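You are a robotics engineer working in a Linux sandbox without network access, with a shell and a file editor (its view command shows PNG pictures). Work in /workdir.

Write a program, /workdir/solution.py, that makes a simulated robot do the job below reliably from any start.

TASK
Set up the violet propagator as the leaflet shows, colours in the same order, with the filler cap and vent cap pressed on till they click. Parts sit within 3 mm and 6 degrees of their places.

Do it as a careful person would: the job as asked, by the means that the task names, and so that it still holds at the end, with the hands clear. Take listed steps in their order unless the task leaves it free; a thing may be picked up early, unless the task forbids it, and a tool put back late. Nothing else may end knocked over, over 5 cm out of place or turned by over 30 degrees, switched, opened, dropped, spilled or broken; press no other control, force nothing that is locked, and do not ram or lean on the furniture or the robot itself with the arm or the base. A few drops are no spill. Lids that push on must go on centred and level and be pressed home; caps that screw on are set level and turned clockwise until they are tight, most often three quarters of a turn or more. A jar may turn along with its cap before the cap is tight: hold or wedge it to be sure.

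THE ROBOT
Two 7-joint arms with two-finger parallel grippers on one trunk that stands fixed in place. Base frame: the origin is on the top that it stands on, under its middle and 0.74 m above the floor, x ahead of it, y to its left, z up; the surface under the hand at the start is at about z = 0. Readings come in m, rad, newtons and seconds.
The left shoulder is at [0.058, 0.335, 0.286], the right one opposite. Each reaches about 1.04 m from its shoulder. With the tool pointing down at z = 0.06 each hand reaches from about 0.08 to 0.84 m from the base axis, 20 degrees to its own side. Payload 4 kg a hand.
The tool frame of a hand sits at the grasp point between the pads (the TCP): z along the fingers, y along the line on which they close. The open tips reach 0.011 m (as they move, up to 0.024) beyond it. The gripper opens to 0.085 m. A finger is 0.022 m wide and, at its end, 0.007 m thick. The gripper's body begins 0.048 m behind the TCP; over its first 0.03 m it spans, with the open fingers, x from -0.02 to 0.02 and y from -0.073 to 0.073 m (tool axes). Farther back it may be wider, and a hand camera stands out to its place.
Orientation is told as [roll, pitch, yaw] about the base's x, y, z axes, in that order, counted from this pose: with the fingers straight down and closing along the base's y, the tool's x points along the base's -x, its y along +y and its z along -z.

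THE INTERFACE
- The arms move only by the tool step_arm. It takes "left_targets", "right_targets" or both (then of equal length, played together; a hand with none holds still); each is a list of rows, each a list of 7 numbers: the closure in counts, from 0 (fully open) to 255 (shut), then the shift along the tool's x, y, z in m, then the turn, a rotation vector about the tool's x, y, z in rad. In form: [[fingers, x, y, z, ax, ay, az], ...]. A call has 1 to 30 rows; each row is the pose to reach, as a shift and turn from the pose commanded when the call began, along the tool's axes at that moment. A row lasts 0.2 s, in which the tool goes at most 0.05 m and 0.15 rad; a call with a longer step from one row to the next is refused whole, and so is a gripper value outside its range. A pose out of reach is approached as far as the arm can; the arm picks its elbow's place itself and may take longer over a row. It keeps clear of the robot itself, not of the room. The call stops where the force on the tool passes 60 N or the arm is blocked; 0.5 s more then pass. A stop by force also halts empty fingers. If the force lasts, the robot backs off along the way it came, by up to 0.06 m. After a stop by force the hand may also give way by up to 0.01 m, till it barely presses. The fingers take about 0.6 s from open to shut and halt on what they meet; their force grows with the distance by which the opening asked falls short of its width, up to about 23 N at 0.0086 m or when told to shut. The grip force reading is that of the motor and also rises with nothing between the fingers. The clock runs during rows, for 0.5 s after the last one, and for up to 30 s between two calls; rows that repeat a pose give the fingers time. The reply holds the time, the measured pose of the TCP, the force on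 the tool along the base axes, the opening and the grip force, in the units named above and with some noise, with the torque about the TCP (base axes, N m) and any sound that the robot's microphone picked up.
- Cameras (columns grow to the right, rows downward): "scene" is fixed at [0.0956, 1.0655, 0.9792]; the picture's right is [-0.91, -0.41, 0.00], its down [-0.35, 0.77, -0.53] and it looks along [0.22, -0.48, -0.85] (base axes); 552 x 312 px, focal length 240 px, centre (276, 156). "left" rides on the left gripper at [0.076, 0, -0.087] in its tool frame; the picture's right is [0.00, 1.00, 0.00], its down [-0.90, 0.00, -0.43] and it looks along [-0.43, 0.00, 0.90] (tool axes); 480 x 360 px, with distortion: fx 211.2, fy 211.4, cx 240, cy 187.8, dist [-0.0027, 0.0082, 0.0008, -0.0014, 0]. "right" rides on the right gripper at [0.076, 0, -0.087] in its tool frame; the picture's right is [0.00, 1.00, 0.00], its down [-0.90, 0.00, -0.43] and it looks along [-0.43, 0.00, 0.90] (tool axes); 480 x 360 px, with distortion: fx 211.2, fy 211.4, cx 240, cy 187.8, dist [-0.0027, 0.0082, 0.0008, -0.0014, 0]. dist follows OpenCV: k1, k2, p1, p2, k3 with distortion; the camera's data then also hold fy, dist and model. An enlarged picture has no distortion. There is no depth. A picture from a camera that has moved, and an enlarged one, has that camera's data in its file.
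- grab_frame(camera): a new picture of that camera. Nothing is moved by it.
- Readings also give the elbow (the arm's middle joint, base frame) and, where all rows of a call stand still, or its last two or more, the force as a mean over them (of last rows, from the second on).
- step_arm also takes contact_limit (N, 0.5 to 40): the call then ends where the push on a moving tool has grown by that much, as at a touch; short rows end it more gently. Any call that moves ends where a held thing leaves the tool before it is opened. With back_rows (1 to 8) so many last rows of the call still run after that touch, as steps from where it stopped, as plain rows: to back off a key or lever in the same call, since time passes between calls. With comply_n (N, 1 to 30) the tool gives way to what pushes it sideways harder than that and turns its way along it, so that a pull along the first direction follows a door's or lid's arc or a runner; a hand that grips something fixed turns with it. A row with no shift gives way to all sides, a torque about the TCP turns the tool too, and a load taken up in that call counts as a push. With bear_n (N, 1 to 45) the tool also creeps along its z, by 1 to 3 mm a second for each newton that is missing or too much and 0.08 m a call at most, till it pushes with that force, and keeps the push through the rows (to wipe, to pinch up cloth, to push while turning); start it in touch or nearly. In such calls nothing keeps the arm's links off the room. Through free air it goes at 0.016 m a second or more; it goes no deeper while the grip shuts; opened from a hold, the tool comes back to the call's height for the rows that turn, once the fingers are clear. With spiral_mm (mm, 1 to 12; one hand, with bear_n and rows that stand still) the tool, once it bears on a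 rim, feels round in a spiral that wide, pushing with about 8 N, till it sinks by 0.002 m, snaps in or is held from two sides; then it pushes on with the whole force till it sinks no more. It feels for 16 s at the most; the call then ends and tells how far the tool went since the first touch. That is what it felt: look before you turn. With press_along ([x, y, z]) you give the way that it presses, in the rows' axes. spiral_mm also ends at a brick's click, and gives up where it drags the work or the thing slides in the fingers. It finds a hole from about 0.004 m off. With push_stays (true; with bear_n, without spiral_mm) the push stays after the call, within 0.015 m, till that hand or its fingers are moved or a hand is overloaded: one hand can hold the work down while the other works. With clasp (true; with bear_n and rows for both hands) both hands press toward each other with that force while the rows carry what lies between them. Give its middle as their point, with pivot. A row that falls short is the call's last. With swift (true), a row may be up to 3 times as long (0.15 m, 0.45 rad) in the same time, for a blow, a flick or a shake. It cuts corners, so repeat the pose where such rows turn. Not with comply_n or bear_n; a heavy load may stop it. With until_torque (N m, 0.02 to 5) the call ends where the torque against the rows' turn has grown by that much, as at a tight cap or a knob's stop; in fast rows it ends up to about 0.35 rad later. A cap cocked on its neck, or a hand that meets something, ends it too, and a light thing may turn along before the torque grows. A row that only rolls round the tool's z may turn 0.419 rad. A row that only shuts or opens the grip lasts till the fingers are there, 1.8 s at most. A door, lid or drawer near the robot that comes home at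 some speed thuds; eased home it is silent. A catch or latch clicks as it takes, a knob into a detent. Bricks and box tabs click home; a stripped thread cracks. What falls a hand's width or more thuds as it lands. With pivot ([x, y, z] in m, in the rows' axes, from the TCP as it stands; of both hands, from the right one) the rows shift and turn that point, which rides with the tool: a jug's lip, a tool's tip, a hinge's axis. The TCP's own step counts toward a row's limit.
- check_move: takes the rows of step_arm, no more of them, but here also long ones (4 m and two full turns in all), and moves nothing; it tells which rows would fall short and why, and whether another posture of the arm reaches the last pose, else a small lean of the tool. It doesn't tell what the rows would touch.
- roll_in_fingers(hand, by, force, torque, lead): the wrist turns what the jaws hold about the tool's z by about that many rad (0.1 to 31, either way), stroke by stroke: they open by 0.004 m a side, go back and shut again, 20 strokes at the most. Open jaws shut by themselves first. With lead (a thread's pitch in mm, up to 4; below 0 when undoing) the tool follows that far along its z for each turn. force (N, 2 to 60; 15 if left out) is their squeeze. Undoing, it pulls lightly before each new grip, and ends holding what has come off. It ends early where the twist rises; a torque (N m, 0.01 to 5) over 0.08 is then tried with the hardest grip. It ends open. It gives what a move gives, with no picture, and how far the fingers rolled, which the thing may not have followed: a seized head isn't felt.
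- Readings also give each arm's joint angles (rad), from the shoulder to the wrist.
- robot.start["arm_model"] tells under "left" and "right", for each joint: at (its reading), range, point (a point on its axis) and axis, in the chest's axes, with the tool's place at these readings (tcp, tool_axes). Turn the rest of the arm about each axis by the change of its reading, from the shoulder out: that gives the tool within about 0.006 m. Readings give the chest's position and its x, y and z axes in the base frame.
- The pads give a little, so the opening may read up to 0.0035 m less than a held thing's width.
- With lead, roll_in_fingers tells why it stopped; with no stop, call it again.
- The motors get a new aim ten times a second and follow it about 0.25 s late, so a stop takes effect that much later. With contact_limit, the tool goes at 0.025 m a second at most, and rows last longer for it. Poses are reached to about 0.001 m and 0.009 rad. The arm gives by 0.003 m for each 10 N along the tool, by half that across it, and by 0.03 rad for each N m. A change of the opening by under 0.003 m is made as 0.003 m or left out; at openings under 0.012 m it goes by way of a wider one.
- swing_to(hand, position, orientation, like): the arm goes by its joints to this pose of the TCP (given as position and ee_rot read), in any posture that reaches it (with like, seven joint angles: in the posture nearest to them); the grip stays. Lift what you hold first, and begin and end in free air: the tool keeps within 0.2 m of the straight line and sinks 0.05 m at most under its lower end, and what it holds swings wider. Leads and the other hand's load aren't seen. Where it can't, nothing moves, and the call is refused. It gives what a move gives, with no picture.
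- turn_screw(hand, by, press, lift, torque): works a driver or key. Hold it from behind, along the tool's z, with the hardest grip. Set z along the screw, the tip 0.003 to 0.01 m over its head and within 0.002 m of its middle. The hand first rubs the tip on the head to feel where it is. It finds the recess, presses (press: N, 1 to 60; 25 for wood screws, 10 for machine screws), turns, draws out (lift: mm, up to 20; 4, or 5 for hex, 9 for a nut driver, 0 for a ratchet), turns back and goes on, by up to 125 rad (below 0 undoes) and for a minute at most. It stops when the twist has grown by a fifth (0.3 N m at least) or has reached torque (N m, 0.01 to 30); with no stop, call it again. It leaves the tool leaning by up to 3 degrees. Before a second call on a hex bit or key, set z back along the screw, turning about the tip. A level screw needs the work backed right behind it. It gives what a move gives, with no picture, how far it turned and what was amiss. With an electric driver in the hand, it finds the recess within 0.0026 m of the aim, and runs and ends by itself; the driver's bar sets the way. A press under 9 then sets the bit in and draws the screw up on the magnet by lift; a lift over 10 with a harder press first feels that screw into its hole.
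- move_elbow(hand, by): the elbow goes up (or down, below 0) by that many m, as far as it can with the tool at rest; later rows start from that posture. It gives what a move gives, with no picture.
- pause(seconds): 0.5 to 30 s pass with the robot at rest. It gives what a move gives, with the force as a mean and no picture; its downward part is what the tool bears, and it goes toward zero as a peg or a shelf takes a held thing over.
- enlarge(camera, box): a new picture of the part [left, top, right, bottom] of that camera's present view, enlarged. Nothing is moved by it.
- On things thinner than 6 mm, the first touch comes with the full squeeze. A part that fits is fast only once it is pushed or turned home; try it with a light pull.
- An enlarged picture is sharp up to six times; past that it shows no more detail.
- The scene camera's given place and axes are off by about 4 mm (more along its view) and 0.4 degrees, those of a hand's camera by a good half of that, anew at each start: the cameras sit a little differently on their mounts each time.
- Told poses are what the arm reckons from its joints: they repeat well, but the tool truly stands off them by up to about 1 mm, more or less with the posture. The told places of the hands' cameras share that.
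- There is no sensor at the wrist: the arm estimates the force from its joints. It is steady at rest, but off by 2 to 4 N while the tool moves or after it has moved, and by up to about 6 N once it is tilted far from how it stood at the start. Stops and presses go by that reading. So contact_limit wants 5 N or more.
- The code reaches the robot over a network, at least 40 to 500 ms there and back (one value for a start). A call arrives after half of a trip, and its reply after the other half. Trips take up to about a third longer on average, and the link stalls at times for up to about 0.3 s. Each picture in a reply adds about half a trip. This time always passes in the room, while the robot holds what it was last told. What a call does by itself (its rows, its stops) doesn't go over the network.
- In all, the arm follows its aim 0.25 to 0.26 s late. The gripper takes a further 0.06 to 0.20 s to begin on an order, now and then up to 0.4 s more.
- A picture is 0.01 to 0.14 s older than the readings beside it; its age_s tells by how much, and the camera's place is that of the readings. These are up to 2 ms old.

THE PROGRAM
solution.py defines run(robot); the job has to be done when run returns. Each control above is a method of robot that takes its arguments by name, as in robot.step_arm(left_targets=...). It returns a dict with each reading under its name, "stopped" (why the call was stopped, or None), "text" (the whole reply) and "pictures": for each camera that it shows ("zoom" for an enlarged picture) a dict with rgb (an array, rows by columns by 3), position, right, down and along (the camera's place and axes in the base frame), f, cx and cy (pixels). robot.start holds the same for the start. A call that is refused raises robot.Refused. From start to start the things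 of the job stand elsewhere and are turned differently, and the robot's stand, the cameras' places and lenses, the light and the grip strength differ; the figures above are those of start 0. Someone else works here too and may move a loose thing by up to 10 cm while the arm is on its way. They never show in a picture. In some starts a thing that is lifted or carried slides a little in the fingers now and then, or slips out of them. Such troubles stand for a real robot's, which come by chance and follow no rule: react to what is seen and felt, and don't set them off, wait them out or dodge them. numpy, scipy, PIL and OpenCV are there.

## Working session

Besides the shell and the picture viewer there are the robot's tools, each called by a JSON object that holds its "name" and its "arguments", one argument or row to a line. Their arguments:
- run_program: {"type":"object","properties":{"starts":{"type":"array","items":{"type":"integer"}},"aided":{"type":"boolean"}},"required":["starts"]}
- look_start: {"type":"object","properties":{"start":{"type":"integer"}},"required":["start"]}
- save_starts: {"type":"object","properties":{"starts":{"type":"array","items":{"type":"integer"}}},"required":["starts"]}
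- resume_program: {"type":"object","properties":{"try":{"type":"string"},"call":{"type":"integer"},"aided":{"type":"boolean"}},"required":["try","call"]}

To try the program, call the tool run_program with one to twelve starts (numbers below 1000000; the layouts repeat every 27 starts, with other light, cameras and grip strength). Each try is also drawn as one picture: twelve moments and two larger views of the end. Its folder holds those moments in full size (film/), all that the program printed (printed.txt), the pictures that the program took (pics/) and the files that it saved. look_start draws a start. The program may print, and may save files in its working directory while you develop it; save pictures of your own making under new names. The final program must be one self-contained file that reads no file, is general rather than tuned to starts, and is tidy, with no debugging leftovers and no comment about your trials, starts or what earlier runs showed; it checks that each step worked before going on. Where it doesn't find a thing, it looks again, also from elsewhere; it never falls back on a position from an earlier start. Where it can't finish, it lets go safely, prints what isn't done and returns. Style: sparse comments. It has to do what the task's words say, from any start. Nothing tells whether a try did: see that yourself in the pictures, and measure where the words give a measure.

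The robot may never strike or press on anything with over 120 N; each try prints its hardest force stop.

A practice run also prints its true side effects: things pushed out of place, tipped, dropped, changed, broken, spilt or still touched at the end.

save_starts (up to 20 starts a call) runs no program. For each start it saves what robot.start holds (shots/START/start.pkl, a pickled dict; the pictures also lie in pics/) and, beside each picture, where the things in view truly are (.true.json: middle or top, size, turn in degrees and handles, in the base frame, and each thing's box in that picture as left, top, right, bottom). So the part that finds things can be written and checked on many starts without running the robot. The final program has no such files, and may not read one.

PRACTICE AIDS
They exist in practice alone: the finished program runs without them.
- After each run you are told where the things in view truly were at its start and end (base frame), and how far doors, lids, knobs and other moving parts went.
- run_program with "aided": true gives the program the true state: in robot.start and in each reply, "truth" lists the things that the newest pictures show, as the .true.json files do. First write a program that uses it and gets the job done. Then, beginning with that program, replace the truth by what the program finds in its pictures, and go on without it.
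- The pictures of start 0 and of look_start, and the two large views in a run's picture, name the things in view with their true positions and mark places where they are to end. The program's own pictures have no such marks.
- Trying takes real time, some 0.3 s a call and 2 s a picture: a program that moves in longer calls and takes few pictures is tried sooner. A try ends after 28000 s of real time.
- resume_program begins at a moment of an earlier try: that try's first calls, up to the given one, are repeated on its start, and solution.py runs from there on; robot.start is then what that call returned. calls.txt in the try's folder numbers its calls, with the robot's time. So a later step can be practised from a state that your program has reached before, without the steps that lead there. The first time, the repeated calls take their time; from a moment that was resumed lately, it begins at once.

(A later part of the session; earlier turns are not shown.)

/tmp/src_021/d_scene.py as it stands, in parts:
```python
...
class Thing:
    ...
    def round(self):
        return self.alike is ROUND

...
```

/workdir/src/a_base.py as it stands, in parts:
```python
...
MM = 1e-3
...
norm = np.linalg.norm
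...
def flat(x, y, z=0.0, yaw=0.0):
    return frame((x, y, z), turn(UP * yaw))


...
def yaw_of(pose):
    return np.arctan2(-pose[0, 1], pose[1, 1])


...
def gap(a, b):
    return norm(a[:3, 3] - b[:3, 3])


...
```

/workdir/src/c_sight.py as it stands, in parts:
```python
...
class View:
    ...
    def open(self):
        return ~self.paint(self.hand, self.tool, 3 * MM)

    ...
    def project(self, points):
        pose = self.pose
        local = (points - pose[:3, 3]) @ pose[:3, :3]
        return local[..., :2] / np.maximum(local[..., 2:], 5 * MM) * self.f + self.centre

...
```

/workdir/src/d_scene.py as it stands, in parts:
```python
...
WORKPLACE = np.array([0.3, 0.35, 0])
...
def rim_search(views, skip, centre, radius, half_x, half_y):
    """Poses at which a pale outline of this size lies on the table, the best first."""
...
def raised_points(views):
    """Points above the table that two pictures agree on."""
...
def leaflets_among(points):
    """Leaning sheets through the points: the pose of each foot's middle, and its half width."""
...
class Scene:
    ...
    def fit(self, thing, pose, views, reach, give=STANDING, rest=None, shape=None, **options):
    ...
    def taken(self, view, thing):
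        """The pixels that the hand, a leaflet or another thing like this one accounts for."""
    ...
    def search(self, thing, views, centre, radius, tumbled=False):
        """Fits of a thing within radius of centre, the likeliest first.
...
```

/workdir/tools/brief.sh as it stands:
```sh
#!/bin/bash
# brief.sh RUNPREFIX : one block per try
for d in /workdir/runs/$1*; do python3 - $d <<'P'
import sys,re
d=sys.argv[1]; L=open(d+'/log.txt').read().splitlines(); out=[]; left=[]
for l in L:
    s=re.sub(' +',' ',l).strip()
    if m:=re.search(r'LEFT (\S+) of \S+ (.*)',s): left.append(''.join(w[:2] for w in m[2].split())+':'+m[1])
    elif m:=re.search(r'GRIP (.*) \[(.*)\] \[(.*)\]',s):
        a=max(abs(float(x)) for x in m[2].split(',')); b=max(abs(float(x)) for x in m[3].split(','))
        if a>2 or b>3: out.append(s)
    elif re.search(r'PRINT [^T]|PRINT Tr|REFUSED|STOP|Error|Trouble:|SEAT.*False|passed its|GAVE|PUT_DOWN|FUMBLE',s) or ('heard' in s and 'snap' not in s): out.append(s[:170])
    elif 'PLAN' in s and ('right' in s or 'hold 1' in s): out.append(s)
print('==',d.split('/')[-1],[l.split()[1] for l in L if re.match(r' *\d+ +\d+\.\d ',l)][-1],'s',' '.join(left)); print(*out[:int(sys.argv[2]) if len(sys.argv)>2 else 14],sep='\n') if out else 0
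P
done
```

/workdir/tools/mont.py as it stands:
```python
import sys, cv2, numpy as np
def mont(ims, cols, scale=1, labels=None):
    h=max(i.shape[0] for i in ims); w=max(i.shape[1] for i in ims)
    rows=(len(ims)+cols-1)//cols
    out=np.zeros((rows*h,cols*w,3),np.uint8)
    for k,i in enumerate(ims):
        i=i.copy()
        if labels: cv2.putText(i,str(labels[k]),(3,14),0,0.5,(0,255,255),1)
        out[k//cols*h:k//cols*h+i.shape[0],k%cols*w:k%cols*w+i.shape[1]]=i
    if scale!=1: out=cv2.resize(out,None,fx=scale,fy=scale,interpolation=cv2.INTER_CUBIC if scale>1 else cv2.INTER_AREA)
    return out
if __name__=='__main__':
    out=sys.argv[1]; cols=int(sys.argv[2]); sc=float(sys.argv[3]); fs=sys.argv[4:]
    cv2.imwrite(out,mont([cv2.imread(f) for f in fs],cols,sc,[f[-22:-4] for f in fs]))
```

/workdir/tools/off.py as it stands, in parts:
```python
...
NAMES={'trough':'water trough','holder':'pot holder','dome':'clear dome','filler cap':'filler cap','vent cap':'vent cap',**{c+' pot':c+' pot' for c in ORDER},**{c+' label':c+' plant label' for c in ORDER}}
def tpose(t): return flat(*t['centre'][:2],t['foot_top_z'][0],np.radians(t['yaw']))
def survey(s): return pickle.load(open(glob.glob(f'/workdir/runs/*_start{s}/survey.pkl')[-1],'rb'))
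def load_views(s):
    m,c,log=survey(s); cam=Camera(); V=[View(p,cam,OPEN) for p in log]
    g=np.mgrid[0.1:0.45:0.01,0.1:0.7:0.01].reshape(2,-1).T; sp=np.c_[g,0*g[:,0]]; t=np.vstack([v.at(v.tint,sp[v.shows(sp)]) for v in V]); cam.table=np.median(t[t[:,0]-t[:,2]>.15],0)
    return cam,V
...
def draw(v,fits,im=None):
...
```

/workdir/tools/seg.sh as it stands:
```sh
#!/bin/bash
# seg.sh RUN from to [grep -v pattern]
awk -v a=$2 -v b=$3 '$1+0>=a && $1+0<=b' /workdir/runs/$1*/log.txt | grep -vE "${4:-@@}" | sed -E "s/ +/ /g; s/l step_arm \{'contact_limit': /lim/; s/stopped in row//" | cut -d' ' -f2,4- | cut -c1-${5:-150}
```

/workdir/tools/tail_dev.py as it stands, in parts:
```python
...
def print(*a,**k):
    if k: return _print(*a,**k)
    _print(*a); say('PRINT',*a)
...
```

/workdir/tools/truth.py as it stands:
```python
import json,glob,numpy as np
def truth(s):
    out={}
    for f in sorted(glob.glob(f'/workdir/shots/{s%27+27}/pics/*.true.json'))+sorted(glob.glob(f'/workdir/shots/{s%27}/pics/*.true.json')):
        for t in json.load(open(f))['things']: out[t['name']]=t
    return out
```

{"name": "run_program", "arguments": {
  "starts": [122,130,120]
}}

```text
start 122: the program ran to its end; ended at 838 s after 429 calls; force stops 0; side effects: none; picture: runs/022_start122/film.png
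truly, at the start (base frame, m): water trough middle [0.216, 0.56, 0.024], turned -166.0 degrees; pot holder middle [0.283, 0.915, 0.034], turned -3.0 degrees; pink pot middle [0.208, 0.228, 0.037], turned -48.0 degrees; pink plant label middle [0.318, 0.34, 0.03], turned -76.0 degrees; blue pot middle [0.173, 0.414, 0.037], turned -1.0 degrees; blue plant label middle [0.299, 0.417, 0.03], turned -76.0 degrees; yellow pot middle [0.412, 0.255, 0.037], turned 130.0 degrees; yellow plant label middle [0.328, 0.301, 0.03], turned -76.0 degrees; purple pot middle [0.203, 0.338, 0.037], turned -18.0 degrees; purple plant label middle [0.307, 0.378, 0.03], turned -76.0 degrees; clear dome middle [0.361, 1.062, 0.048], turned 5.0 degrees; filler cap middle [0.266, 0.725, 0.008], turned -76.0 degrees; vent cap middle [0.116, 0.727, 0.007], turned -110.0 degrees; propagator leaflet middle [0.523, 0.626, 0.133], turned -89.0 degrees; hanger hook middle [0.295, 0.115, 0.071], turned -90.0 degrees; hook block middle [0.295, 0.115, 0.01], turned -90.0 degrees
truly, at the end (base frame, m): water trough middle [0.217, 0.56, 0.024], turned -166.0 degrees; pot holder middle [0.218, 0.56, 0.038], turned -166.0 degrees; pink pot middle [0.336, 0.574, 0.048], turned 36.0 degrees; pink plant label middle [0.324, 0.623, 0.066], turned 14.0 degrees; blue pot middle [0.268, 0.558, 0.048], turned -45.0 degrees; blue plant label middle [0.257, 0.608, 0.066], turned 13.0 degrees; yellow pot middle [0.175, 0.535, 0.048], turned -161.0 degrees; yellow plant label middle [0.163, 0.582, 0.066], turned 14.0 degrees; purple pot middle [0.107, 0.519, 0.048], turned 110.0 degrees; purple plant label middle [0.095, 0.567, 0.066], turned 14.0 degrees; clear dome middle [0.217, 0.56, 0.088], turned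 -166.0 degrees; filler cap middle [0.21, 0.593, 0.052], turned -116.0 degrees; vent cap middle [0.217, 0.56, 0.134], turned -98.0 degrees; nectar dish middle [0.25, -0.27, 0.048], turned -90.0 degrees
Trying again: the dome is not where it was.
Trying again: the dome is nowhere to be seen.
The propagator is set up.

start 130: the program ran to its end; ended at 691 s after 347 calls; force stops 0; side effects: none; picture: runs/022_start130/film.png
truly, at the start (base frame, m): water trough middle [0.375, 0.585, 0.024], turned -88.0 degrees; pot holder middle [0.315, 0.858, 0.034], turned -1.0 degrees; pink pot middle [0.108, 0.617, 0.037], turned 137.0 degrees; pink plant label middle [0.518, 0.323, 0.03], turned -110.0 degrees; blue pot middle [0.243, 0.578, 0.037], turned -20.0 degrees; blue plant label middle [0.546, 0.398, 0.03], turned -110.0 degrees; yellow pot middle [0.206, 0.213, 0.037], turned 12.0 degrees; yellow plant label middle [0.504, 0.286, 0.03], turned -110.0 degrees; purple pot middle [0.146, 0.495, 0.037], turned 126.0 degrees; purple plant label middle [0.531, 0.361, 0.03], turned -110.0 degrees; clear dome middle [0.265, 1.011, 0.048], turned -173.0 degrees; filler cap middle [0.204, 0.738, 0.008], turned 158.0 degrees; vent cap middle [0.271, 0.442, 0.007], turned -164.0 degrees; hanger hook middle [0.345, 0.065, 0.071], turned -90.0 degrees; hook block middle [0.345, 0.065, 0.01], turned -90.0 degrees; ant moat middle [0.235, 0.065, 0.013], turned -90.0 degrees
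truly, at the end (base frame, m): water trough middle [0.376, 0.586, 0.024], turned -88.0 degrees; pot holder middle [0.375, 0.585, 0.038], turned -88.0 degrees; pink pot middle [0.386, 0.704, 0.048], turned 117.0 degrees; pink plant label middle [0.337, 0.702, 0.066], turned -88.0 degrees; blue pot middle [0.389, 0.634, 0.048], turned -28.0 degrees; blue plant label middle [0.337, 0.632, 0.066], turned -88.0 degrees; yellow pot middle [0.391, 0.537, 0.048], turned 77.0 degrees; purple pot middle [0.394, 0.468, 0.048], turned 93.0 degrees; clear dome middle [0.376, 0.587, 0.088], turned -89.0 degrees; filler cap middle [0.341, 0.584, 0.052], turned 172.0 degrees; vent cap middle [0.376, 0.587, 0.134], turned 130.0 degrees; nectar dish middle [0.3, -0.32, 0.048], turned -90.0 degrees
The propagator is set up.

start 120: the program ran to its end; ended at 945 s after 440 calls; force stops 0; side effects: none; picture: runs/022_start120/film.png
truly, at the start (base frame, m): water trough middle [0.317, 0.059, 0.024], turned -134.0 degrees; pot holder middle [0.455, 0.272, 0.034], turned -41.0 degrees; pink pot middle [-0.036, -0.095, 0.037], turned -160.0 degrees; pink plant label middle [0.101, -0.208, 0.03], turned -138.0 degrees; blue pot middle [0.053, -0.147, 0.037], turned -90.0 degrees; blue plant label middle [0.16, -0.155, 0.03], turned -138.0 degrees; yellow pot middle [0.206, -0.395, 0.037], turned 105.0 degrees; purple pot middle [-0.019, -0.242, 0.037], turned 132.0 degrees; purple plant label middle [0.13, -0.181, 0.03], turned -138.0 degrees; clear dome middle [0.627, 0.299, 0.048], turned -46.0 degrees; filler cap middle [0.172, 0.057, 0.008], turned -91.0 degrees; vent cap middle [0.261, 0.219, 0.007], turned -15.0 degrees; propagator leaflet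 middle [0.433, -0.138, 0.133], turned -140.0 degrees; label stand middle [0.115, -0.194, 0.011], turned -138.0 degrees; hanger hook middle [-0.064, -0.339, 0.071], turned -135.0 degrees; hook block middle [-0.064, -0.339, 0.01], turned -135.0 degrees
truly, at the end (base frame, m): water trough middle [0.317, 0.059, 0.024], turned -134.0 degrees; pot holder middle [0.318, 0.06, 0.038], turned -134.0 degrees; pink pot middle [0.409, 0.135, 0.048], turned 113.0 degrees; pink plant label middle [0.373, 0.169, 0.066], turned -134.0 degrees; blue pot middle [0.362, 0.084, 0.048], turned -28.0 degrees; yellow pot middle [0.295, 0.015, 0.048], turned 37.0 degrees; yellow plant label middle [0.26, 0.049, 0.066], turned -134.0 degrees; purple pot middle [0.246, -0.035, 0.048], turned 48.0 degrees; purple plant label middle [0.21, -0.001, 0.066], turned -134.0 degrees; clear dome middle [0.317, 0.058, 0.088], turned 46.0 degrees; filler cap middle [0.294, 0.083, 0.052], turned -65.0 degrees; vent cap middle [0.392, -0.019, 0.007], turned -39.0 degrees; propagator leaflet middle [0.433, -0.138, 0.133], turned -140.0 degrees
Trying again: the right arm finds no way out.
Trying again: the vent cap is not where it was.
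Trying again: the vent cap is not where it was.
Trying again: the vent cap is not where it was.
Trying again: the left arm finds no place to look from.
Trying again: the left arm finds no place to look from.
Trying again: the left arm finds no place to look from.
Trying again: the left arm finds no place to look from.
Trying again: the left arm finds no place to look from.
Not in place: vent cap.
```

```bash
cd /workdir; tools/brief.sh 022; grep -n "PLAN vent" runs/022_start120/log.txt | head -3; grep -n "PLAN dome" runs/022_start122/log.txt
```

```text
== 022_start120 945.3 s ho:0.8 pipo:0.7 blpo:1.2 yepo:0.9 pupo:-0.5 pila:0.2 blla:0.6 yela:-0.7 pula:0.2 fica:1.2 do:0.8 veca:-3.7 ti:-3.8
3 3.0 PRINT Trying again: the right arm finds no way out.
70 178.3 PLAN pink pot right hold 0 yaw -151 pitch 26 inpart 26 3.1s
166 395.7 PLAN purple pot right hold 0 yaw -53 pitch -26 inpart 26 1.9s
252 536.3 PLAN yellow label right hold 0 yaw -138 pitch -34 inpart 34 0.2s
337 675.7 GRIP dome [2.2,-0.2,-0.8] [-0.3,-0.5,-0.]
386 748.8 PRINT Trying again: the vent cap is not where it was.
394 767.8 PLAN vent cap right hold 1 yaw -153 pitch 14 inpart 107 34.6s
406 823.0 PRINT Trying again: the vent cap is not where it was.
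426 905.8 PRINT Trying again: the vent cap is not where it was.
429 917.6 PRINT Trying again: the left arm finds no place to look from.
431 920.5 PRINT Trying again: the left arm finds no place to look from.
433 923.6 PRINT Trying again: the left arm finds no place to look from.
435 926.6 PRINT Trying again: the left arm finds no place to look from.
437 929.6 PRINT Trying again: the left arm finds no place to look from.
== 022_start122 838.3 s ho:0.4 pipo:-0.0 blpo:0.0 yepo:1.3 pupo:-0.2 pila:2.7 blla:12.0 blla:-0.2 yela:0.5 pula:6.0 fica:1.7 do:7.7 do:1.5 veca:1.6
186 413.4 GRIP pink label [0.9,-0.,-2.3] [-0.2,-0.1,-0.]
262 527.8 GRIP purple label [3.2,0.1,-5.3] [-0.4,0.,0.1]
308 599.6 PRINT Trying again: the dome is not where it was.
346 681.7 PRINT Trying again: the dome is nowhere to be seen.
== 022_start130 690.4 s ho:1.1 pipo:1.0 blpo:1.1 yepo:1.1 pupo:1.1 pila:0.5 blla:1.1 yela:1.3 pula:1.9 fica:1.0 do:6.8 do:0.7 veca:1.8
295: 352  698.0 PLAN vent cap left hold 0 yaw -160 pitch -17 inpart 17 2.3s
328: 394  767.8 PLAN vent cap right hold 1 yaw -153 pitch 14 inpart 107 34.6s
339: 419  858.7 PLAN vent cap left hold 2 yaw -151 pitch -56 inpart 120 35.4s
279: 299  584.2 PLAN dome left hold 0 yaw 171 pitch -34 inpart 34 1.2s
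302: 372  742.2 PLAN dome left hold 0 yaw -85 pitch 26 inpart 26 0.2s
```

```bash
cd /workdir; tools/seg.sh 022_start120 340 430; echo; tools/seg.sh 022_start122 296 380; tools/seg.sh 022_start120 0 12
```

```text
343 fit#369 dome sup 0.70 col 1.00 at [314.6,58.5,109.7] -134.1 chg [0.4,-1.3,-0.6][0.5,0.1,-0.] seat [1.9,-2.2,69.6][0.4,-0.,-0.]
343 fit#370 dome sup 0.70 col 1.00 at [314.5,58.5,109.7] -134.1 chg [0.4,-1.3,-0.6][0.5,0.1,-0.] seat [1.9,-2.2,69.6][0.4,-0.,-0.]
343 GRIP dome [-1.9,0.5,0.6] [0.1,0.5,0.]
343 measure#371 trough score 0.53 sup 0.81 col 1.00 at [315.9,58.1,-0.] -134.2 tilt 0 chg [1.3,-0.8,-0.2][0.,0.1,-0.1]
343 fit#380 trough sup 0.85 col 1.00 at [316.,58.1,0.] -134.2 chg [-0.1,0.,0.][0.,-0.1,0.] 
348 lim6} moved [-0.4,0.2,-9.4] z 142.4 F [-0.6,0.4,-0.1] w 32.7 TOUCH11
348 LEFT 0.8 of 10.2 dome
352 fit#381 dome sup 0.81 col 1.00 at [315.8,58.1,40.5] -134.2 chg [0.1,-0.1,0.5][-0.4,-0.1,-0.] seat [0.1,-0.1,0.5][-0.4,-0.1,-0.]
352 SEAT dome True
352 STATE after set_in dome
352 PLAN vent cap left hold 0 yaw -160 pitch -17 inpart 17 2.3s
357 measure#382 vent cap score 0.72 sup 0.92 col 0.86 at [259.9,218.7,0.4] 2.5 tilt 0 chg [-2.8,-0.6,1.][0.,0.1,-2.4]
359 lim8} moved [0.9,0.9,-20.5] z 28.4 F [0.5,0.9,2.3] w 57.5 
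360 fit#383 vent cap sup 0.96 col 0.40 at [260.,218.5,0.4] 1.9 chg [0.1,-0.2,-0.][0.,-0.,-0.6] 
363 fit#384 vent cap sup 0.84 col 0.36 at [259.8,218.4,35.6] 1.7 chg [0.,-0.1,-0.4][0.9,0.3,-0.2] 
363 fit#385 vent cap sup 0.86 col 0.36 at [259.8,218.4,35.6] 1.4 chg [0.,-0.1,-0.4][0.9,0.3,-0.5] 
363 GRIP vent cap [0.1,0.2,0.3] [0.9,-0.,-0.1]
363 STATE after take vent cap
368 fit#386 vent cap sup 0.88 col 0.33 at [314.5,58.3,188.7] -59.2 chg [-0.3,-0.1,-0.4][-0.6,0.8,0.1] seat [0.7,-0.8,61.4][-1.4,0.2,75.]
368 fit#387 vent cap sup 0.88 col 0.33 at [314.4,58.3,188.6] -59.1 chg [-0.3,-0.2,-0.4][-0.7,0.8,0.2] seat [0.7,-0.9,61.3][-1.5,0.1,75.1]
368 GRIP vent cap [-0.1,0.,0.4] [-0.4,-0.9,0.]
368 measure#396 trough score 0.45 sup 0.76 col 1.00 at [397.1,-20.5,0.] 45.8 tilt 0 chg [-0.2,113.,0.1][0.,-0.,-0.1]
371 fit#397 vent cap sup 0.89 col 0.33 at [396.2,-21.5,190.] -29.4 chg [-0.,0.,-0.1][-0.,0.,0.1] seat [1.2,0.5,62.7][0.1,0.,104.9]
371 fit#398 vent cap sup 0.89 col 0.33 at [396.2,-21.5,190.] -29.1 chg [-0.,0.,-0.1][-0.,0.,0.3] seat [1.2,0.5,62.7][0.1,0.,105.1]
371 GRIP vent cap [-0.,-0.,0.1] [-0.,-0.,-0.1]
371 measure#399 trough score 0.15 sup 0.53 col 1.00 at [396.2,-19.2,0.1] -134.1 tilt 0 chg [-0.2,-1.5,0.1][0.,-0.1,0.1]
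371 fit#408 dome sup 0.13 col 1.00 at [396.4,-19.9,39.9] -134.1 chg [0.1,1.,-0.1][-0.,0.,-0.] seat [0.4,0.6,-0.2][-0.,0.1,-0.]
376 lim6} moved [0.5,0.1,-14.7] z 152.4 F [0.8,1.3,2.5] w 37.3 
376 LEFT -3.7 of 11.0 vent cap
377 lim30} moved [0.1,0.1,-12.2] z 140.2 F [1.2,1.3,1.2] w 37.3 
378 lim38} moved [0.,-0.1,-12.4] z 127.8 F [1.3,0.9,0.1] w 37.3 
382 lim6} moved [0.,-0.4,-22.1] z 138.3 F [0.,0.8,1.4] w 0.0 
383 lim6} moved [0.2,0.1,-11.7] z 126.6 F [-0.2,0.4,2.] w 0.0 
383 LEFT -3.8 of 30.0 tips
384 lim30} moved [0.,0.,-11.9] z 114.7 F [-0.1,1.,0.5] w 0.0 
385 lim38} moved [0.2,-0.2,-12.4] z 102.3 F [0.9,-0.1,0.4] w 0.0 
386 PRINT Trying again: the vent cap is not where it was.
386 SEEK vent cap
391 search#421 vent cap score 0.19 sup 0.75 col 0.66 at [79.9,-113.7,117.3] 34.6 tilt 174 free
391 search#417 vent cap score 0.16 sup 0.75 col 0.39 at [141.,-77.2,143.9] 105.0 tilt 74 free
394 search#431 vent cap score 0.23 sup 0.70 col 0.82 at [-117.2,-238.5,25.6] -153.5 tilt 121 free
394 search#436 vent cap score 0.17 sup 0.64 col 0.82 at [-137.8,-253.7,19.] 47.2 tilt 90 
394 STATE after seek vent cap
394 PLAN vent cap right hold 1 yaw -153 pitch 14 inpart 107 34.6s
406 measure#445 vent cap score 0.07 sup 0.41 col 0.95 at [-136.7,-261.5,25.5] -60.8 tilt 121 chg [-13.7,11.8,24.][-73.1,24.5,-22.7]
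406 PRINT Trying again: the vent cap is not where it was.
406 SEEK vent cap
415 search#452 vent cap score 0.35 sup 0.72 col 0.98 at [-99.,-240.6,64.] 25.3 tilt 80 free
415 search#458 vent cap score 0.34 sup 0.73 col 0.98 at [-87.8,-235.7,78.7] 23.1 tilt 180 free
417 search#474 vent cap score 0.22 sup 0.62 col 0.97 at [-101.1,-243.2,69.1] 21.1 tilt 178 free
417 search#470 vent cap score 0.21 sup 0.62 col 0.99 at [-110.5,-247.2,54.4] 20.7 tilt 82 free
419 search#490 vent cap score 0.15 sup 0.55 col 0.96 at [-104.,-245.2,67.7] 28.5 tilt 176 free
419 search#492 vent cap score 0.13 sup 0.54 col 0.96 at [-103.9,-245.1,67.8] 24.6 tilt 176 free
419 STATE after seek vent cap
419 PLAN vent cap left hold 2 yaw -151 pitch -56 inpart 120 35.4s
426 measure#496 vent cap score 0.01 sup 0.23 col 0.44 at [-67.5,-216.2,67.8] 46.5 tilt 176 chg [-45.8,8.,2.9][-1.2,0.1,-2.9]
426 PRINT Trying again: the vent cap is not where it was.
426 SEEK vent cap
429 search#503 vent cap score 0.48 sup 0.81 col 0.96 at [-96.2,-241.9,62.7] 26.3 tilt 81 free
429 search#509 vent cap score 0.28 sup 0.69 col 0.97 at [-80.4,-235.3,81.7] 20.8 tilt 179 free
429 PRINT Trying again: the left arm finds no place to look from.
429 SEEK vent cap

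296 lim6} moved [-0.6,0.3,-9.2] z 76.9 F [-0.5,0.8,1.5] w 23.1 TOUCH11
296 LEFT 1.7 of 10.9 filler cap
297 lim30} moved [0.5,1.,-1.5] z 75.4 F [-3.9,-4.8,28.4] w 23.1 heard: snap
299 STATE after set_in filler cap
299 PLAN dome left hold 0 yaw 171 pitch -34 inpart 34 1.2s
308 measure#293 dome score 0.00 sup 0.16 col 1.00 at [-28.8,-90.5,-0.] 97.2 tilt 0 chg [32.2,-0.5,-0.][0.,0.,1.]
308 PRINT Trying again: the dome is not where it was.
308 SEEK dome
310 search#299 dome score 0.01 sup 0.26 col 1.00 at [-20.9,-149.4,0.] 89.9 tilt 0 
313 search#301 dome score 0.00 sup 0.17 col 1.00 at [91.,85.2,0.] 93.7 tilt 0 
315 search#302 dome score 0.00 sup 0.17 col 1.00 at [92.8,74.,0.7] 94.1 tilt 5 free
339 SWEEP 11
339 search#-1 dome score 0.03 sup 0.33 col 1.00 at [212.3,-50.4,-0.] 90.5 tilt 0 
341 search#305 dome score 0.01 sup 0.24 col 1.00 at [-32.1,-192.8,0.] 90.5 tilt 0 
343 search#307 dome score 0.02 sup 0.29 col 1.00 at [96.6,151.1,-0.] 93.8 tilt 0 
346 search#309 dome score 0.01 sup 0.26 col 1.00 at [-26.7,-175.3,-0.] 88.6 tilt 0 
346 PRINT Trying again: the dome is nowhere to be seen.
346 SEEK dome
350 search#311 dome score 0.01 sup 0.23 col 1.00 at [-26.,-158.9,0.] 89.0 tilt 0 
353 search#313 dome score 0.00 sup 0.18 col 1.00 at [-20.8,-178.,0.] 89.4 tilt 0 
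355 search#314 dome score 0.01 sup 0.23 col 1.00 at [-18.3,-197.6,2.7] 93.8 tilt 4 free
365 SWEEP 5
365 search#316 dome score 0.01 sup 0.23 col 1.00 at [204.4,782.9,-5.1] 92.7 tilt 9 free
367 search#318 dome score 0.02 sup 0.28 col 1.00 at [-85.9,918.4,8.5] 89.4 tilt 3 free
369 search#321 dome score 0.01 sup 0.22 col 1.00 at [248.,1051.8,-0.] 3.7 tilt 0 
372 search#323 dome score 0.29 sup 0.65 col 1.00 at [362.4,1062.4,-0.2] 4.9 tilt 0 
372 STATE after seek dome
372 PLAN dome left hold 0 yaw -85 pitch 26 inpart 26 0.2s
375 measure#324 dome score 0.32 sup 0.68 col 1.00 at [361.1,1063.2,0.2] 4.9 tilt 0 chg [-1.2,0.9,0.4][-0.1,0.2,0.1]
377 lim8} moved [0.3,0.3,-28.] z 103.4 F [-0.1,-0.1,0.4] w 53.1 
378 fit#333 dome sup 0.75 col 1.00 at [361.2,1062.8,0.2] 5.1 chg [0.1,-0.4,-0.][-0.1,-0.1,0.2] 
3 PRINT Trying again: the right arm finds no way out.
```

```bash
cd /workdir; cat tools/fitview.py; python3 tools/fitview.py 022_start120 388 396
```

```text
"""fitview.py run k [k...] : draws logged fits -> v/f.png"""
import sys
from off import *
def load(run):
    return pickle.load(open(glob.glob(f'/workdir/runs/{run}*/fits.pkl')[0],'rb'))
def mk(entry):
    ids,raws,fix,table,name,p0,p1,rest,firm,reach,bl=entry[:11]
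    cam=Camera(); cam.fix,cam.table=fix,table
    V=[View(p,cam,w) for p,w in raws]
    B=[([Solid(c[:len(c)//2],c[len(c)//2:]) for c in cs],pose,g) for cs,pose,g in bl or []]
    name,_,col=name.partition('/'); col=None if col in('','None') else col
    f=Fit(globals()[name],col,p1,(1,)*6,B,rest,None,*entry[11:]); f.firmness=firm; f.start=p0; f.reach=reach
    return V,f
if __name__=='__main__':
    L=load(sys.argv[1]); ims=[]
    for k in sys.argv[2:]:
        c=k.endswith('c'); V,f=mk(L[int(k.rstrip('c'))])
        for v in V: ims.append(cv2.resize(draw(v,[f],classes(v) if c else None),(480,360),interpolation=cv2.INTER_AREA))
    while len(ims)%3 and len(ims)>3: ims.append(ims[0]*0)
    cv2.imwrite('/workdir/v/f.png',np.vstack([np.hstack(ims[i:i+3]) for i in range(0,len(ims),3)]))
```

View /workdir/v/f.png

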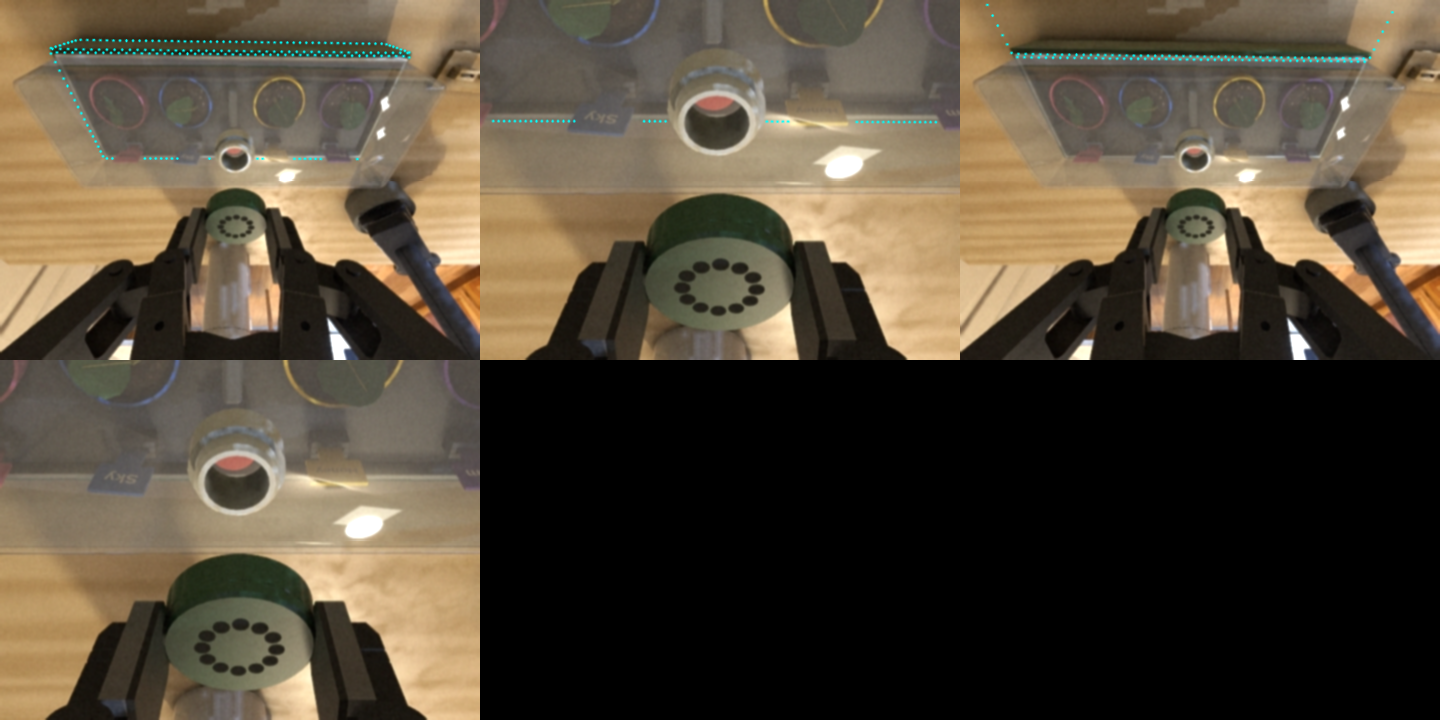

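```bash
cd /workdir; python3 - <<'E'
import glob,re,numpy as np
for f in sorted(glob.glob('runs/0[12]*/log.txt')):
    last=''
    for l in open(f):
        if 'PLAN' in l: last=' '.join(l.split()[3:5])
        m=re.search(r'(measure|fit)#\d+ (.*?) (score|sup) (\S+).*chg \[(.*?)\]',l)
        if m and int(l.split()[0])>45:
            d=np.linalg.norm([float(x) for x in m[5].split(',')])
            if d>12 and 'seat' not in l and (m[1]=='measure' or float(m[4])>.6): print(f.split('/')[1],l.split()[0],last,'|',m[1],m[2],m[4],round(d))
E
cat tools/t_find.py; cat tools/show_survey.py
```

```text
021_start115 324 pink label | fit pink label 0.96 13
021_start116 219 blue label | fit blue label 0.92 13
022_start120 368 vent cap | measure trough 0.45 113
022_start120 406 vent cap | measure vent cap 0.07 30
022_start120 426 vent cap | measure vent cap 0.01 47
022_start122 308 dome left | measure dome 0.00 32
import sys,time
from off import *
def dpose(thing,pose,t):
    tp=tpose(t); d=(pose[:2,3]-tp[:2,3])/MM
    y=0 if thing.alike is ROUND else np.degrees(wrap((yaw_of(pose)-yaw_of(tp))*len(thing.alike))/len(thing.alike))
    return norm(d),y
for s in map(int,sys.argv[1:]):
    t0=time.time(); cam,V=load_views(s); T=truth(s); T={**{n:dict(centre=[0,0,0],foot_top_z=[0,0],yaw=0) for n in NAMES.values()},**T}; sc=Scene(); sc.leaflets=leaflets_among(raised_points(V)); c=np.array([.3,.35,0]); out=[]
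    for th in sc.things.values():
        if th.shape in (LABEL,STAND): continue
        fits=sc.search(th,V,c,.85)
        if not fits: out.append(th.name+' NONE'); continue
        sc.place(th,fits[0].pose); d,y=dpose(th,th.pose,T[NAMES[th.name]])
        alt=[f.score for f in fits[1:] if gap(f.pose,fits[0].pose)>.03]
        out.append('%s %.0f/%.0f %.2f%s'%(th.name[:3],d,y,fits[0].score,'(%.2f)'%alt[0] if alt else '')+('!!!' if d>12 or abs(y)>5 else ''))
    ok=sc.search_labels(V,c,.85)
    out.append('lab '+(str([round(dpose(sc[k+' label'],sc[k+' label'].pose,T[k+' plant label'])[0]) for k in ORDER]) if ok else 'NONE'))
    print(s,'|'.join(out),'%.0fs'%(time.time()-t0))
import sys,pickle,cv2,numpy as np
sys.path.insert(0,'tools')
from mont import mont
for s in sys.argv[1:]:
    m,c,log=pickle.load(open(f'runs/011_start{s}/survey.pkl','rb'))
    ims=[p['rgb'][...,::-1] for p in log]
    st=pickle.load(open(f'shots/{s}/start.pkl','rb'))
    ims.append(cv2.resize(st['pictures']['scene']['rgb'][...,::-1],(480,271)))
    cv2.imwrite(f'v/sv{s}.png',mont(ims,4,0.9,list(range(12))))
```

```bash
cd /workdir; ls runs/*/survey.pkl | wc -l; cat > /tmp/t.py <<'E'
import sys; sys.path.insert(0,'/workdir/tools')
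from off import *
cam,V=load_views(122); sc=Scene(); sc.leaflets=leaflets_among(raised_points(V))
th=sc['dome']; skip=[sc.taken(v,th) for v in V]
F=rim_search(V,skip,WORKPLACE,.85+.18,162*MM,54*MM)
for s,p in F[:8]: print(round(s,2),np.round(p[:2,3],3),round(np.degrees(yaw_of(p))))
f=sc.fit(th,flat(.361,1.062,0,np.radians(5)),V,6*MM); print(f.support,[s for s,p in F if abs(np.degrees(yaw_of(p))-5)<1.1],[p[:2,3] for s,p in F if abs(np.degrees(yaw_of(p))-5)<1.1])
cv2.imwrite('/workdir/v/f.png',mont([draw(v,[f]) for v in V],4,.9,list(range(12))))
E
python3 /tmp/t.py
```

```text
23
0.81 [-0.028 -0.121] 94
0.76 [-0.021 -0.121] 90
0.75 [-0.027 -0.122] 96
0.74 [0.216 0.564] 14
0.74 [-0.02  -0.205] 92
0.69 [0.216 0.566] 16
0.69 [0.282 0.939] 178
0.69 [0.284 0.938] 176
0.6176682042278083 [0.6475707292556763, 0.6128944754600525] [array([ 0.26626618, -0.47705685]), array([0.36948302, 1.07661689])]
```

View /workdir/v/f.png

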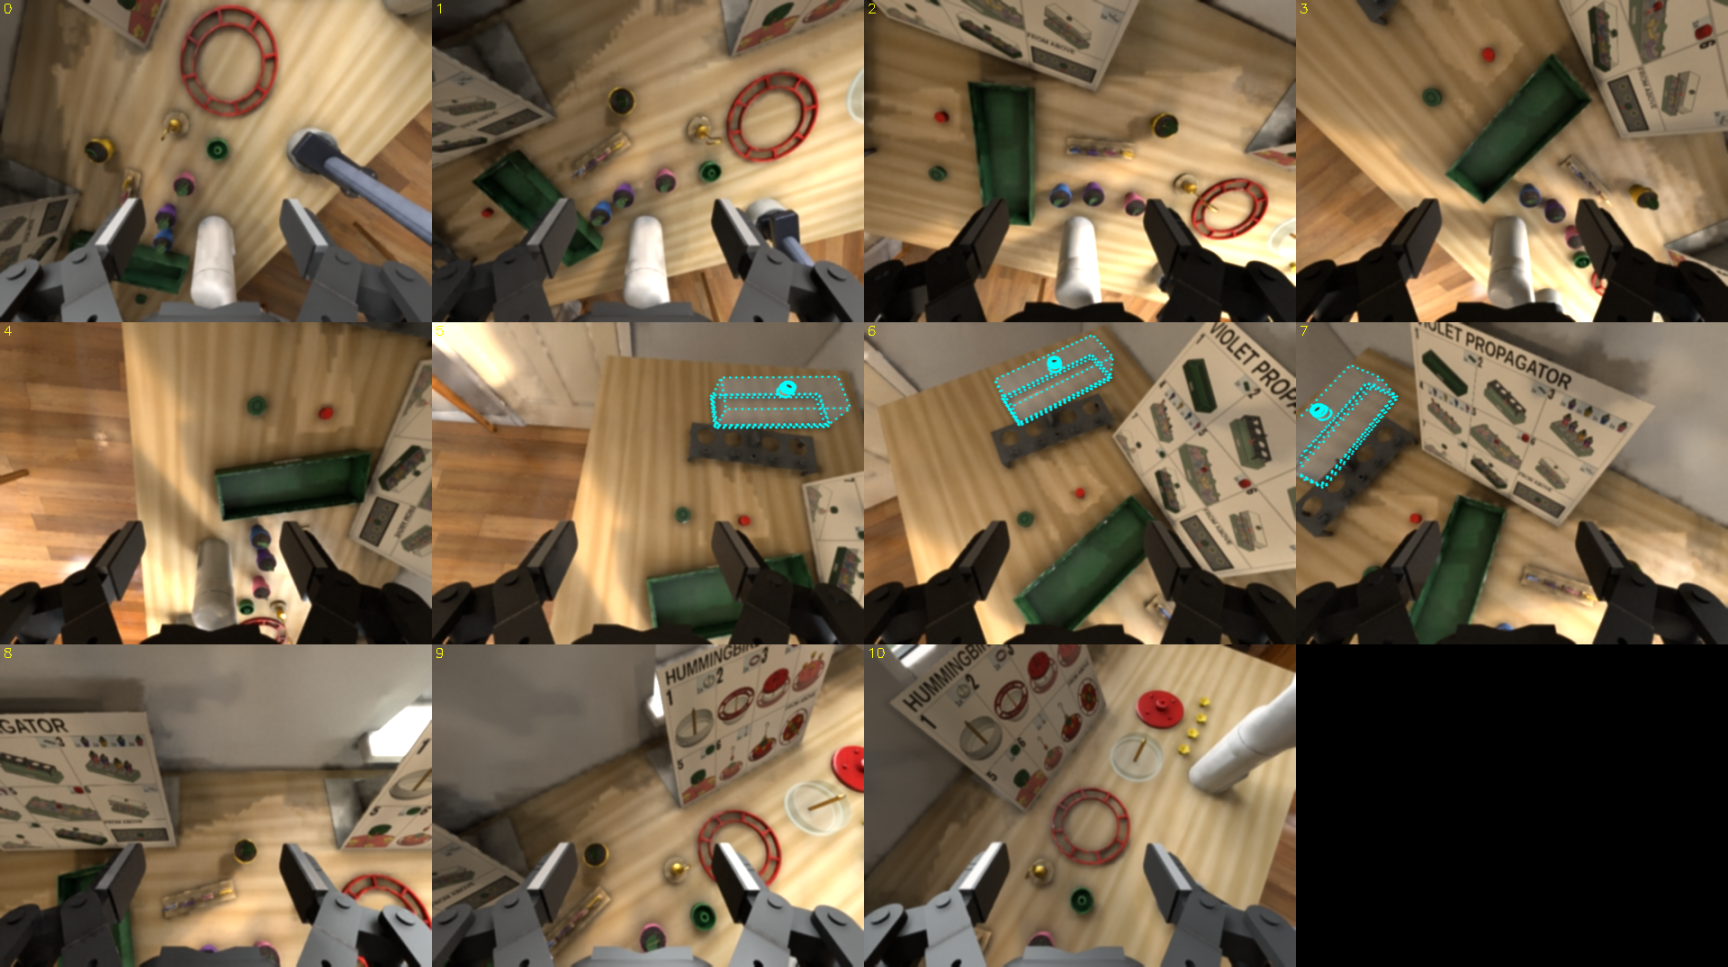

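```bash
cd /workdir; cat > /tmp/t.py <<'E'
import sys; sys.path.insert(0,'/workdir/tools')
from off import *
import time
def maps(views, skip, centre, radius, half_x, half_y):
    cell = 3 * MM
    count = int(radius / cell)
    axis = np.arange(-count, count + 1) * cell
    grid = np.stack([*np.meshgrid(axis + centre[0], axis + centre[1]), np.full((len(axis),) * 2, cell / 2)], -1)
    total, weight = np.zeros((2, len(axis), len(axis)), np.float32)
    for view, hidden in zip(views, skip):
        pixels = view.project(grid).astype(np.float32)
        pale = cv2.remap(view.tint[..., 2] - view.tint[..., 0] * 0.8, pixels, None, cv2.INTER_LINEAR)
        ridge = cv2.morphologyEx(cv2.GaussianBlur(pale, (0, 0), 0.8), cv2.MORPH_TOPHAT, np.ones((7, 7)))
        shown = cv2.erode(cv2.remap(1 - hidden.astype(np.float32), pixels, None, cv2.INTER_NEAREST), np.ones((5, 5)))
        shown /= norm(grid - view.eye, axis=2) ** 3
        total += np.minimum(ridge, 0.15) * shown
        weight += shown
    ridge = total / (weight + 1e-6)
    ridge -= cv2.blur(ridge, (9, 9)) * (weight > 0)
    a, b = round(half_x / cell), round(half_y / cell); found={k:[] for k in ('sqrt','log','log2')}
    for degrees in range(0, 180, 2):
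        rotation = cv2.getRotationMatrix2D((count, count), degrees, 1)
        turned = cv2.warpAffine(ridge, rotation, ridge.shape)
        long = cv2.dilate(cv2.blur(turned, (a, 1)), np.ones((3, 1)))
        short = cv2.dilate(cv2.blur(turned, (1, 2 * b)), np.ones((1, 3)))
        sides = [np.roll(long, (j * b, i * a // 2), (0, 1)) for i in (-1, 1) for j in (-1, 1)]
        sides += [np.roll(short, i * a, 1) for i in (-1, 1)]
        for k,score in dict(sqrt=sum(np.sqrt(np.maximum(side, 0)) for side in sides),log=sum(np.log(np.clip(side, 0,1)+.002) for side in sides),log2=sum(np.log(np.clip(side, 0,.015)+.002) for side in sides)).items():
            for _ in range(3):
                _, best, _, where = cv2.minMaxLoc(score); cv2.circle(score,where,12,-99,-1)
                x, y = (cv2.invertAffineTransform(rotation) @ (*where, 1) - count) * cell + centre[:2]
                found[k].append((best, flat(x, y, 0, np.radians(degrees))))
    return found
import re
for f in sorted(glob.glob('/workdir/runs/*/survey.pkl'))[int(sys.argv[1])::2]:
    s=int(re.search(r'start(\d+)',f)[1])
    if glob.glob(f'/workdir/runs/*_start{s}/survey.pkl')[-1]!=f: continue
    cam,V=load_views(s); sc=Scene(); sc.leaflets=leaflets_among(raised_points(V)); T=truth(s%27)
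    for k,n in NAMES.items():
        if n in T and k!='dome': sc[k].pose=tpose(T[n])
    th=sc['dome']; skip=[sc.taken(v,th) for v in V]; tp=tpose(T['clear dome']); out=[]
    for k,F in maps(V,skip,WORKPLACE,1.03,162*MM,54*MM).items():
        kept=[]
        for v,p in sorted(F,key=lambda e:-e[0]):
            if all(gap(p,q)>.04 for _,q in kept): kept.append((v,p))
        r=[i for i,(v,p) in enumerate(kept) if gap(p,tp)<.03 and abs(np.sin(yaw_of(p)-yaw_of(tp)))<.1]
        out.append('%s:%s %s'%(k,r[:1],r and '%.0fmm %.2f'%(gap(kept[r[0]][1],tp)/MM,kept[r[0]][0]-kept[r[0]==0][0])))
    print(s,*out,flush=True)
E
OMP_NUM_THREADS=1 python3 /tmp/t.py 0 > /tmp/p1.txt 2>&1 & OMP_NUM_THREADS=1 python3 /tmp/t.py 1 > /tmp/p2.txt 2>&1; wait; cat /tmp/p1.txt /tmp/p2.txt
```

```text
0 sqrt:[0] 6mm 0.35 log:[0] 6mm 4.98 log2:[0] 10mm 1.06
16 sqrt:[0] 8mm 0.37 log:[0] 8mm 4.13 log2:[0] 5mm 0.99
23 sqrt:[0] 10mm 0.20 log:[0] 10mm 2.56 log2:[0] 11mm 1.20
25 sqrt:[0] 2mm 0.19 log:[0] 2mm 3.41 log2:[0] 2mm 0.61
7 sqrt:[0] 9mm 0.28 log:[0] 9mm 3.22 log2:[0] 9mm 0.92
3 sqrt:[0] 9mm 0.36 log:[0] 9mm 4.61 log2:[0] 14mm 1.29
5 sqrt:[0] 12mm 0.21 log:[0] 12mm 3.31 log2:[0] 10mm 1.32
115 sqrt:[0] 9mm 0.17 log:[0] 9mm 2.33 log2:[0] 6mm 0.92
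117 sqrt:[0] 7mm 0.39 log:[0] 7mm 4.83 log2:[0] 7mm 0.47
119 sqrt:[0] 12mm 0.30 log:[0] 12mm 4.01 log2:[0] 9mm 0.87
120 sqrt:[0] 8mm 0.32 log:[0] 7mm 4.15 log2:[0] 12mm 1.33
130 sqrt:[0] 11mm 0.41 log:[0] 12mm 4.52 log2:[0] 10mm 0.43
12 sqrt:[0] 3mm 0.22 log:[0] 3mm 2.99 log2:[0] 10mm 0.47
21 sqrt:[0] 4mm 0.03 log:[0] 4mm 0.92 log2:[0] 4mm 1.20
24 sqrt:[0] 5mm 0.42 log:[0] 5mm 5.98 log2:[0] 7mm 0.71
4 sqrt:[0] 8mm 0.01 log:[0] 8mm 0.54 log2:[0] 10mm 0.57
9 sqrt:[0] 16mm 0.15 log:[0] 16mm 2.22 log2:[0] 13mm 0.95
6 sqrt:[0] 5mm 0.16 log:[0] 5mm 2.54 log2:[0] 10mm 0.72
116 sqrt:[0] 6mm 0.23 log:[0] 6mm 3.24 log2:[0] 4mm 0.46
118 sqrt:[0] 9mm 0.17 log:[0] 9mm 2.36 log2:[0] 9mm 0.60
121 sqrt:[0] 7mm 0.33 log:[0] 7mm 4.64 log2:[0] 13mm 1.35
122 sqrt:[9] 17mm -0.18 log:[8] 17mm -2.37 log2:[8] 17mm -1.22
```

```bash
cd /workdir; python3 - <<'E'
import glob,re,numpy as np,collections
R=collections.defaultdict(list)
for f in sorted(glob.glob('runs/02[12]*/log.txt')):
    cur=None
    for l in open(f):
        if 'PLAN' in l: w=l.split(); cur=w[4] if w[4] not in('left','right') else w[3]
        m=re.search(r' fit#\d+ (.*?) sup (\S+) col (\S+)',l)
        if m and cur: R[cur,m[1].split()[-1]].append(float(m[2]))
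        m=re.search(r' measure#\d+ (.*?) score (\S+)',l)
        if m and cur: R[cur,'M '+m[1].split()[-1]].append(float(m[2]))
for k,v in R.items(): print(k,len(v),np.round(np.percentile(v,[0,5,25,50]),2),np.sort(v)[:4])
E
```

```text
("('left',", 'holder') 170 [0.12 0.77 0.85 0.88] [0.12 0.23 0.31 0.32]
("('left',", 'trough') 151 [0.28 0.44 0.57 0.63] [0.28 0.39 0.41 0.41]
('pot', 'pot') 335 [0.   0.26 0.74 0.83] [0. 0. 0. 0.]
('pot', 'holder') 120 [0.68 0.77 0.83 0.88] [0.68 0.68 0.7  0.74]
('label', 'label') 400 [0.   0.86 0.94 0.96] [0.   0.7  0.7  0.73]
('label', 'holder') 210 [0.65 0.69 0.83 0.87] [0.65 0.65 0.66 0.66]
('cap', 'cap') 72 [0.78 0.83 0.92 0.95] [0.78 0.78 0.83 0.83]
('cap', 'holder') 15 [0.53 0.54 0.77 0.87] [0.53 0.54 0.56 0.77]
("('left',", 'dome') 20 [0.49 0.51 0.74 0.8 ] [0.49 0.51 0.68 0.69]
('cap', 'trough') 2 [0.68 0.68 0.68 0.68] [0.68 0.69]
('cap', 'dome') 7 [0.   0.04 0.48 0.84] [0.   0.13 0.82 0.84]
('holder', 'M holder') 3 [0.6  0.6  0.62 0.64] [0.6  0.64 0.65]
('holder', 'holder') 26 [0.81 0.81 0.83 0.86] [0.81 0.81 0.82 0.83]
('holder', 'M trough') 3 [0.53 0.54 0.57 0.61] [0.53 0.61 0.67]
('holder', 'trough') 7 [0.74 0.77 0.84 0.85] [0.74 0.83 0.85 0.85]
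('pot', 'M holder') 15 [0.39 0.44 0.56 0.63] [0.39 0.46 0.52 0.55]
('pot', 'M pot') 12 [0.3  0.31 0.4  0.46] [0.3  0.32 0.36 0.41]
('label', 'M stand') 12 [0.32 0.36 0.45 0.51] [0.32 0.39 0.44 0.45]
('label', 'M holder') 13 [0.52 0.52 0.63 0.66] [0.52 0.52 0.58 0.63]
('cap', 'M cap') 8 [0.01 0.03 0.53 0.72] [0.01 0.07 0.68 0.72]
('cap', 'M holder') 3 [0.64 0.64 0.66 0.68] [0.64 0.68 0.7 ]
('dome', 'M dome') 4 [0.   0.05 0.24 0.36] [0.   0.32 0.4  0.5 ]
('dome', 'dome') 22 [0.47 0.5  0.7  0.73] [0.47 0.49 0.64 0.65]
('dome', 'M trough') 5 [0.21 0.22 0.26 0.53] [0.21 0.26 0.53 0.64]
('dome', 'trough') 5 [0.57 0.58 0.63 0.85] [0.57 0.63 0.85 0.92]
('cap', 'M trough') 4 [0.15 0.17 0.24 0.35] [0.15 0.27 0.43 0.45]
```

```bash
cd /workdir; grep -B6 -A6 -E "fit#[0-9]+ dome sup 0.00" runs/02[12]*/log.txt | sed -E 's/ +/ /g' | cut -c1-170 | cut -d/ -f2-
```

```text
021_start121/log.txt- 491 755.5 GRIP vent cap [-0.1,-0.,0.1] [0.1,-0.1,-0.]
021_start121/log.txt- 491 755.5 fit#307 trough sup 0.69 col 1.00 at [451.7,307.2,-0.4] 88.5 chg [-1.5,0.,-0.3][-0.,-0.1,0.] 
021_start121/log.txt- 491 755.5 fit#308 dome sup 0.85 col 1.00 at [451.8,308.7,40.1] -91.3 chg [-1.5,0.4,0.1][-0.,-0.,0.] seat [1.6,-0.1,0.5][-0.2,0.,-179.9]
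021_start121/log.txt- 494 763.4 l step_arm {'contact_limit': 6} moved [0.1,0.3,-12.4] z 155.2 F [0.2,-0.7,2.2] w 38.0 TOUCH15
021_start121/log.txt- 494 763.4 LEFT 1.4 of 13.8 vent cap
021_start121/log.txt- 495 767.5 l step_arm {'contact_limit': 30} moved [1.3,0.3,-10.6] z 144.6 F [-3.2,0.1,21.1] w 38.0 heard: snap
021_start121/log.txt: 499 770.7 fit#309 dome sup 0.00 col 1.00 at [449.7,306.5,40.6] -91.4 chg [2.3,-2.,0.5][0.,0.1,-0.] seat [-0.7,2.,1.][-0.1,-0.,-179.9]
021_start121/log.txt- 499 770.7 fit#310 vent cap sup 0.83 col 0.87 at [452.,308.6,127.8] -60.5 chg [-0.8,3.1,-0.1][-0.1,0.2,0.9] seat [-2.2,2.3,-0.1][-0.1,0.2,30.9]
021_start121/log.txt- 499 770.7 SEAT vent cap True
021_start121/log.txt- 499 770.7 STATE after set_in vent cap
```

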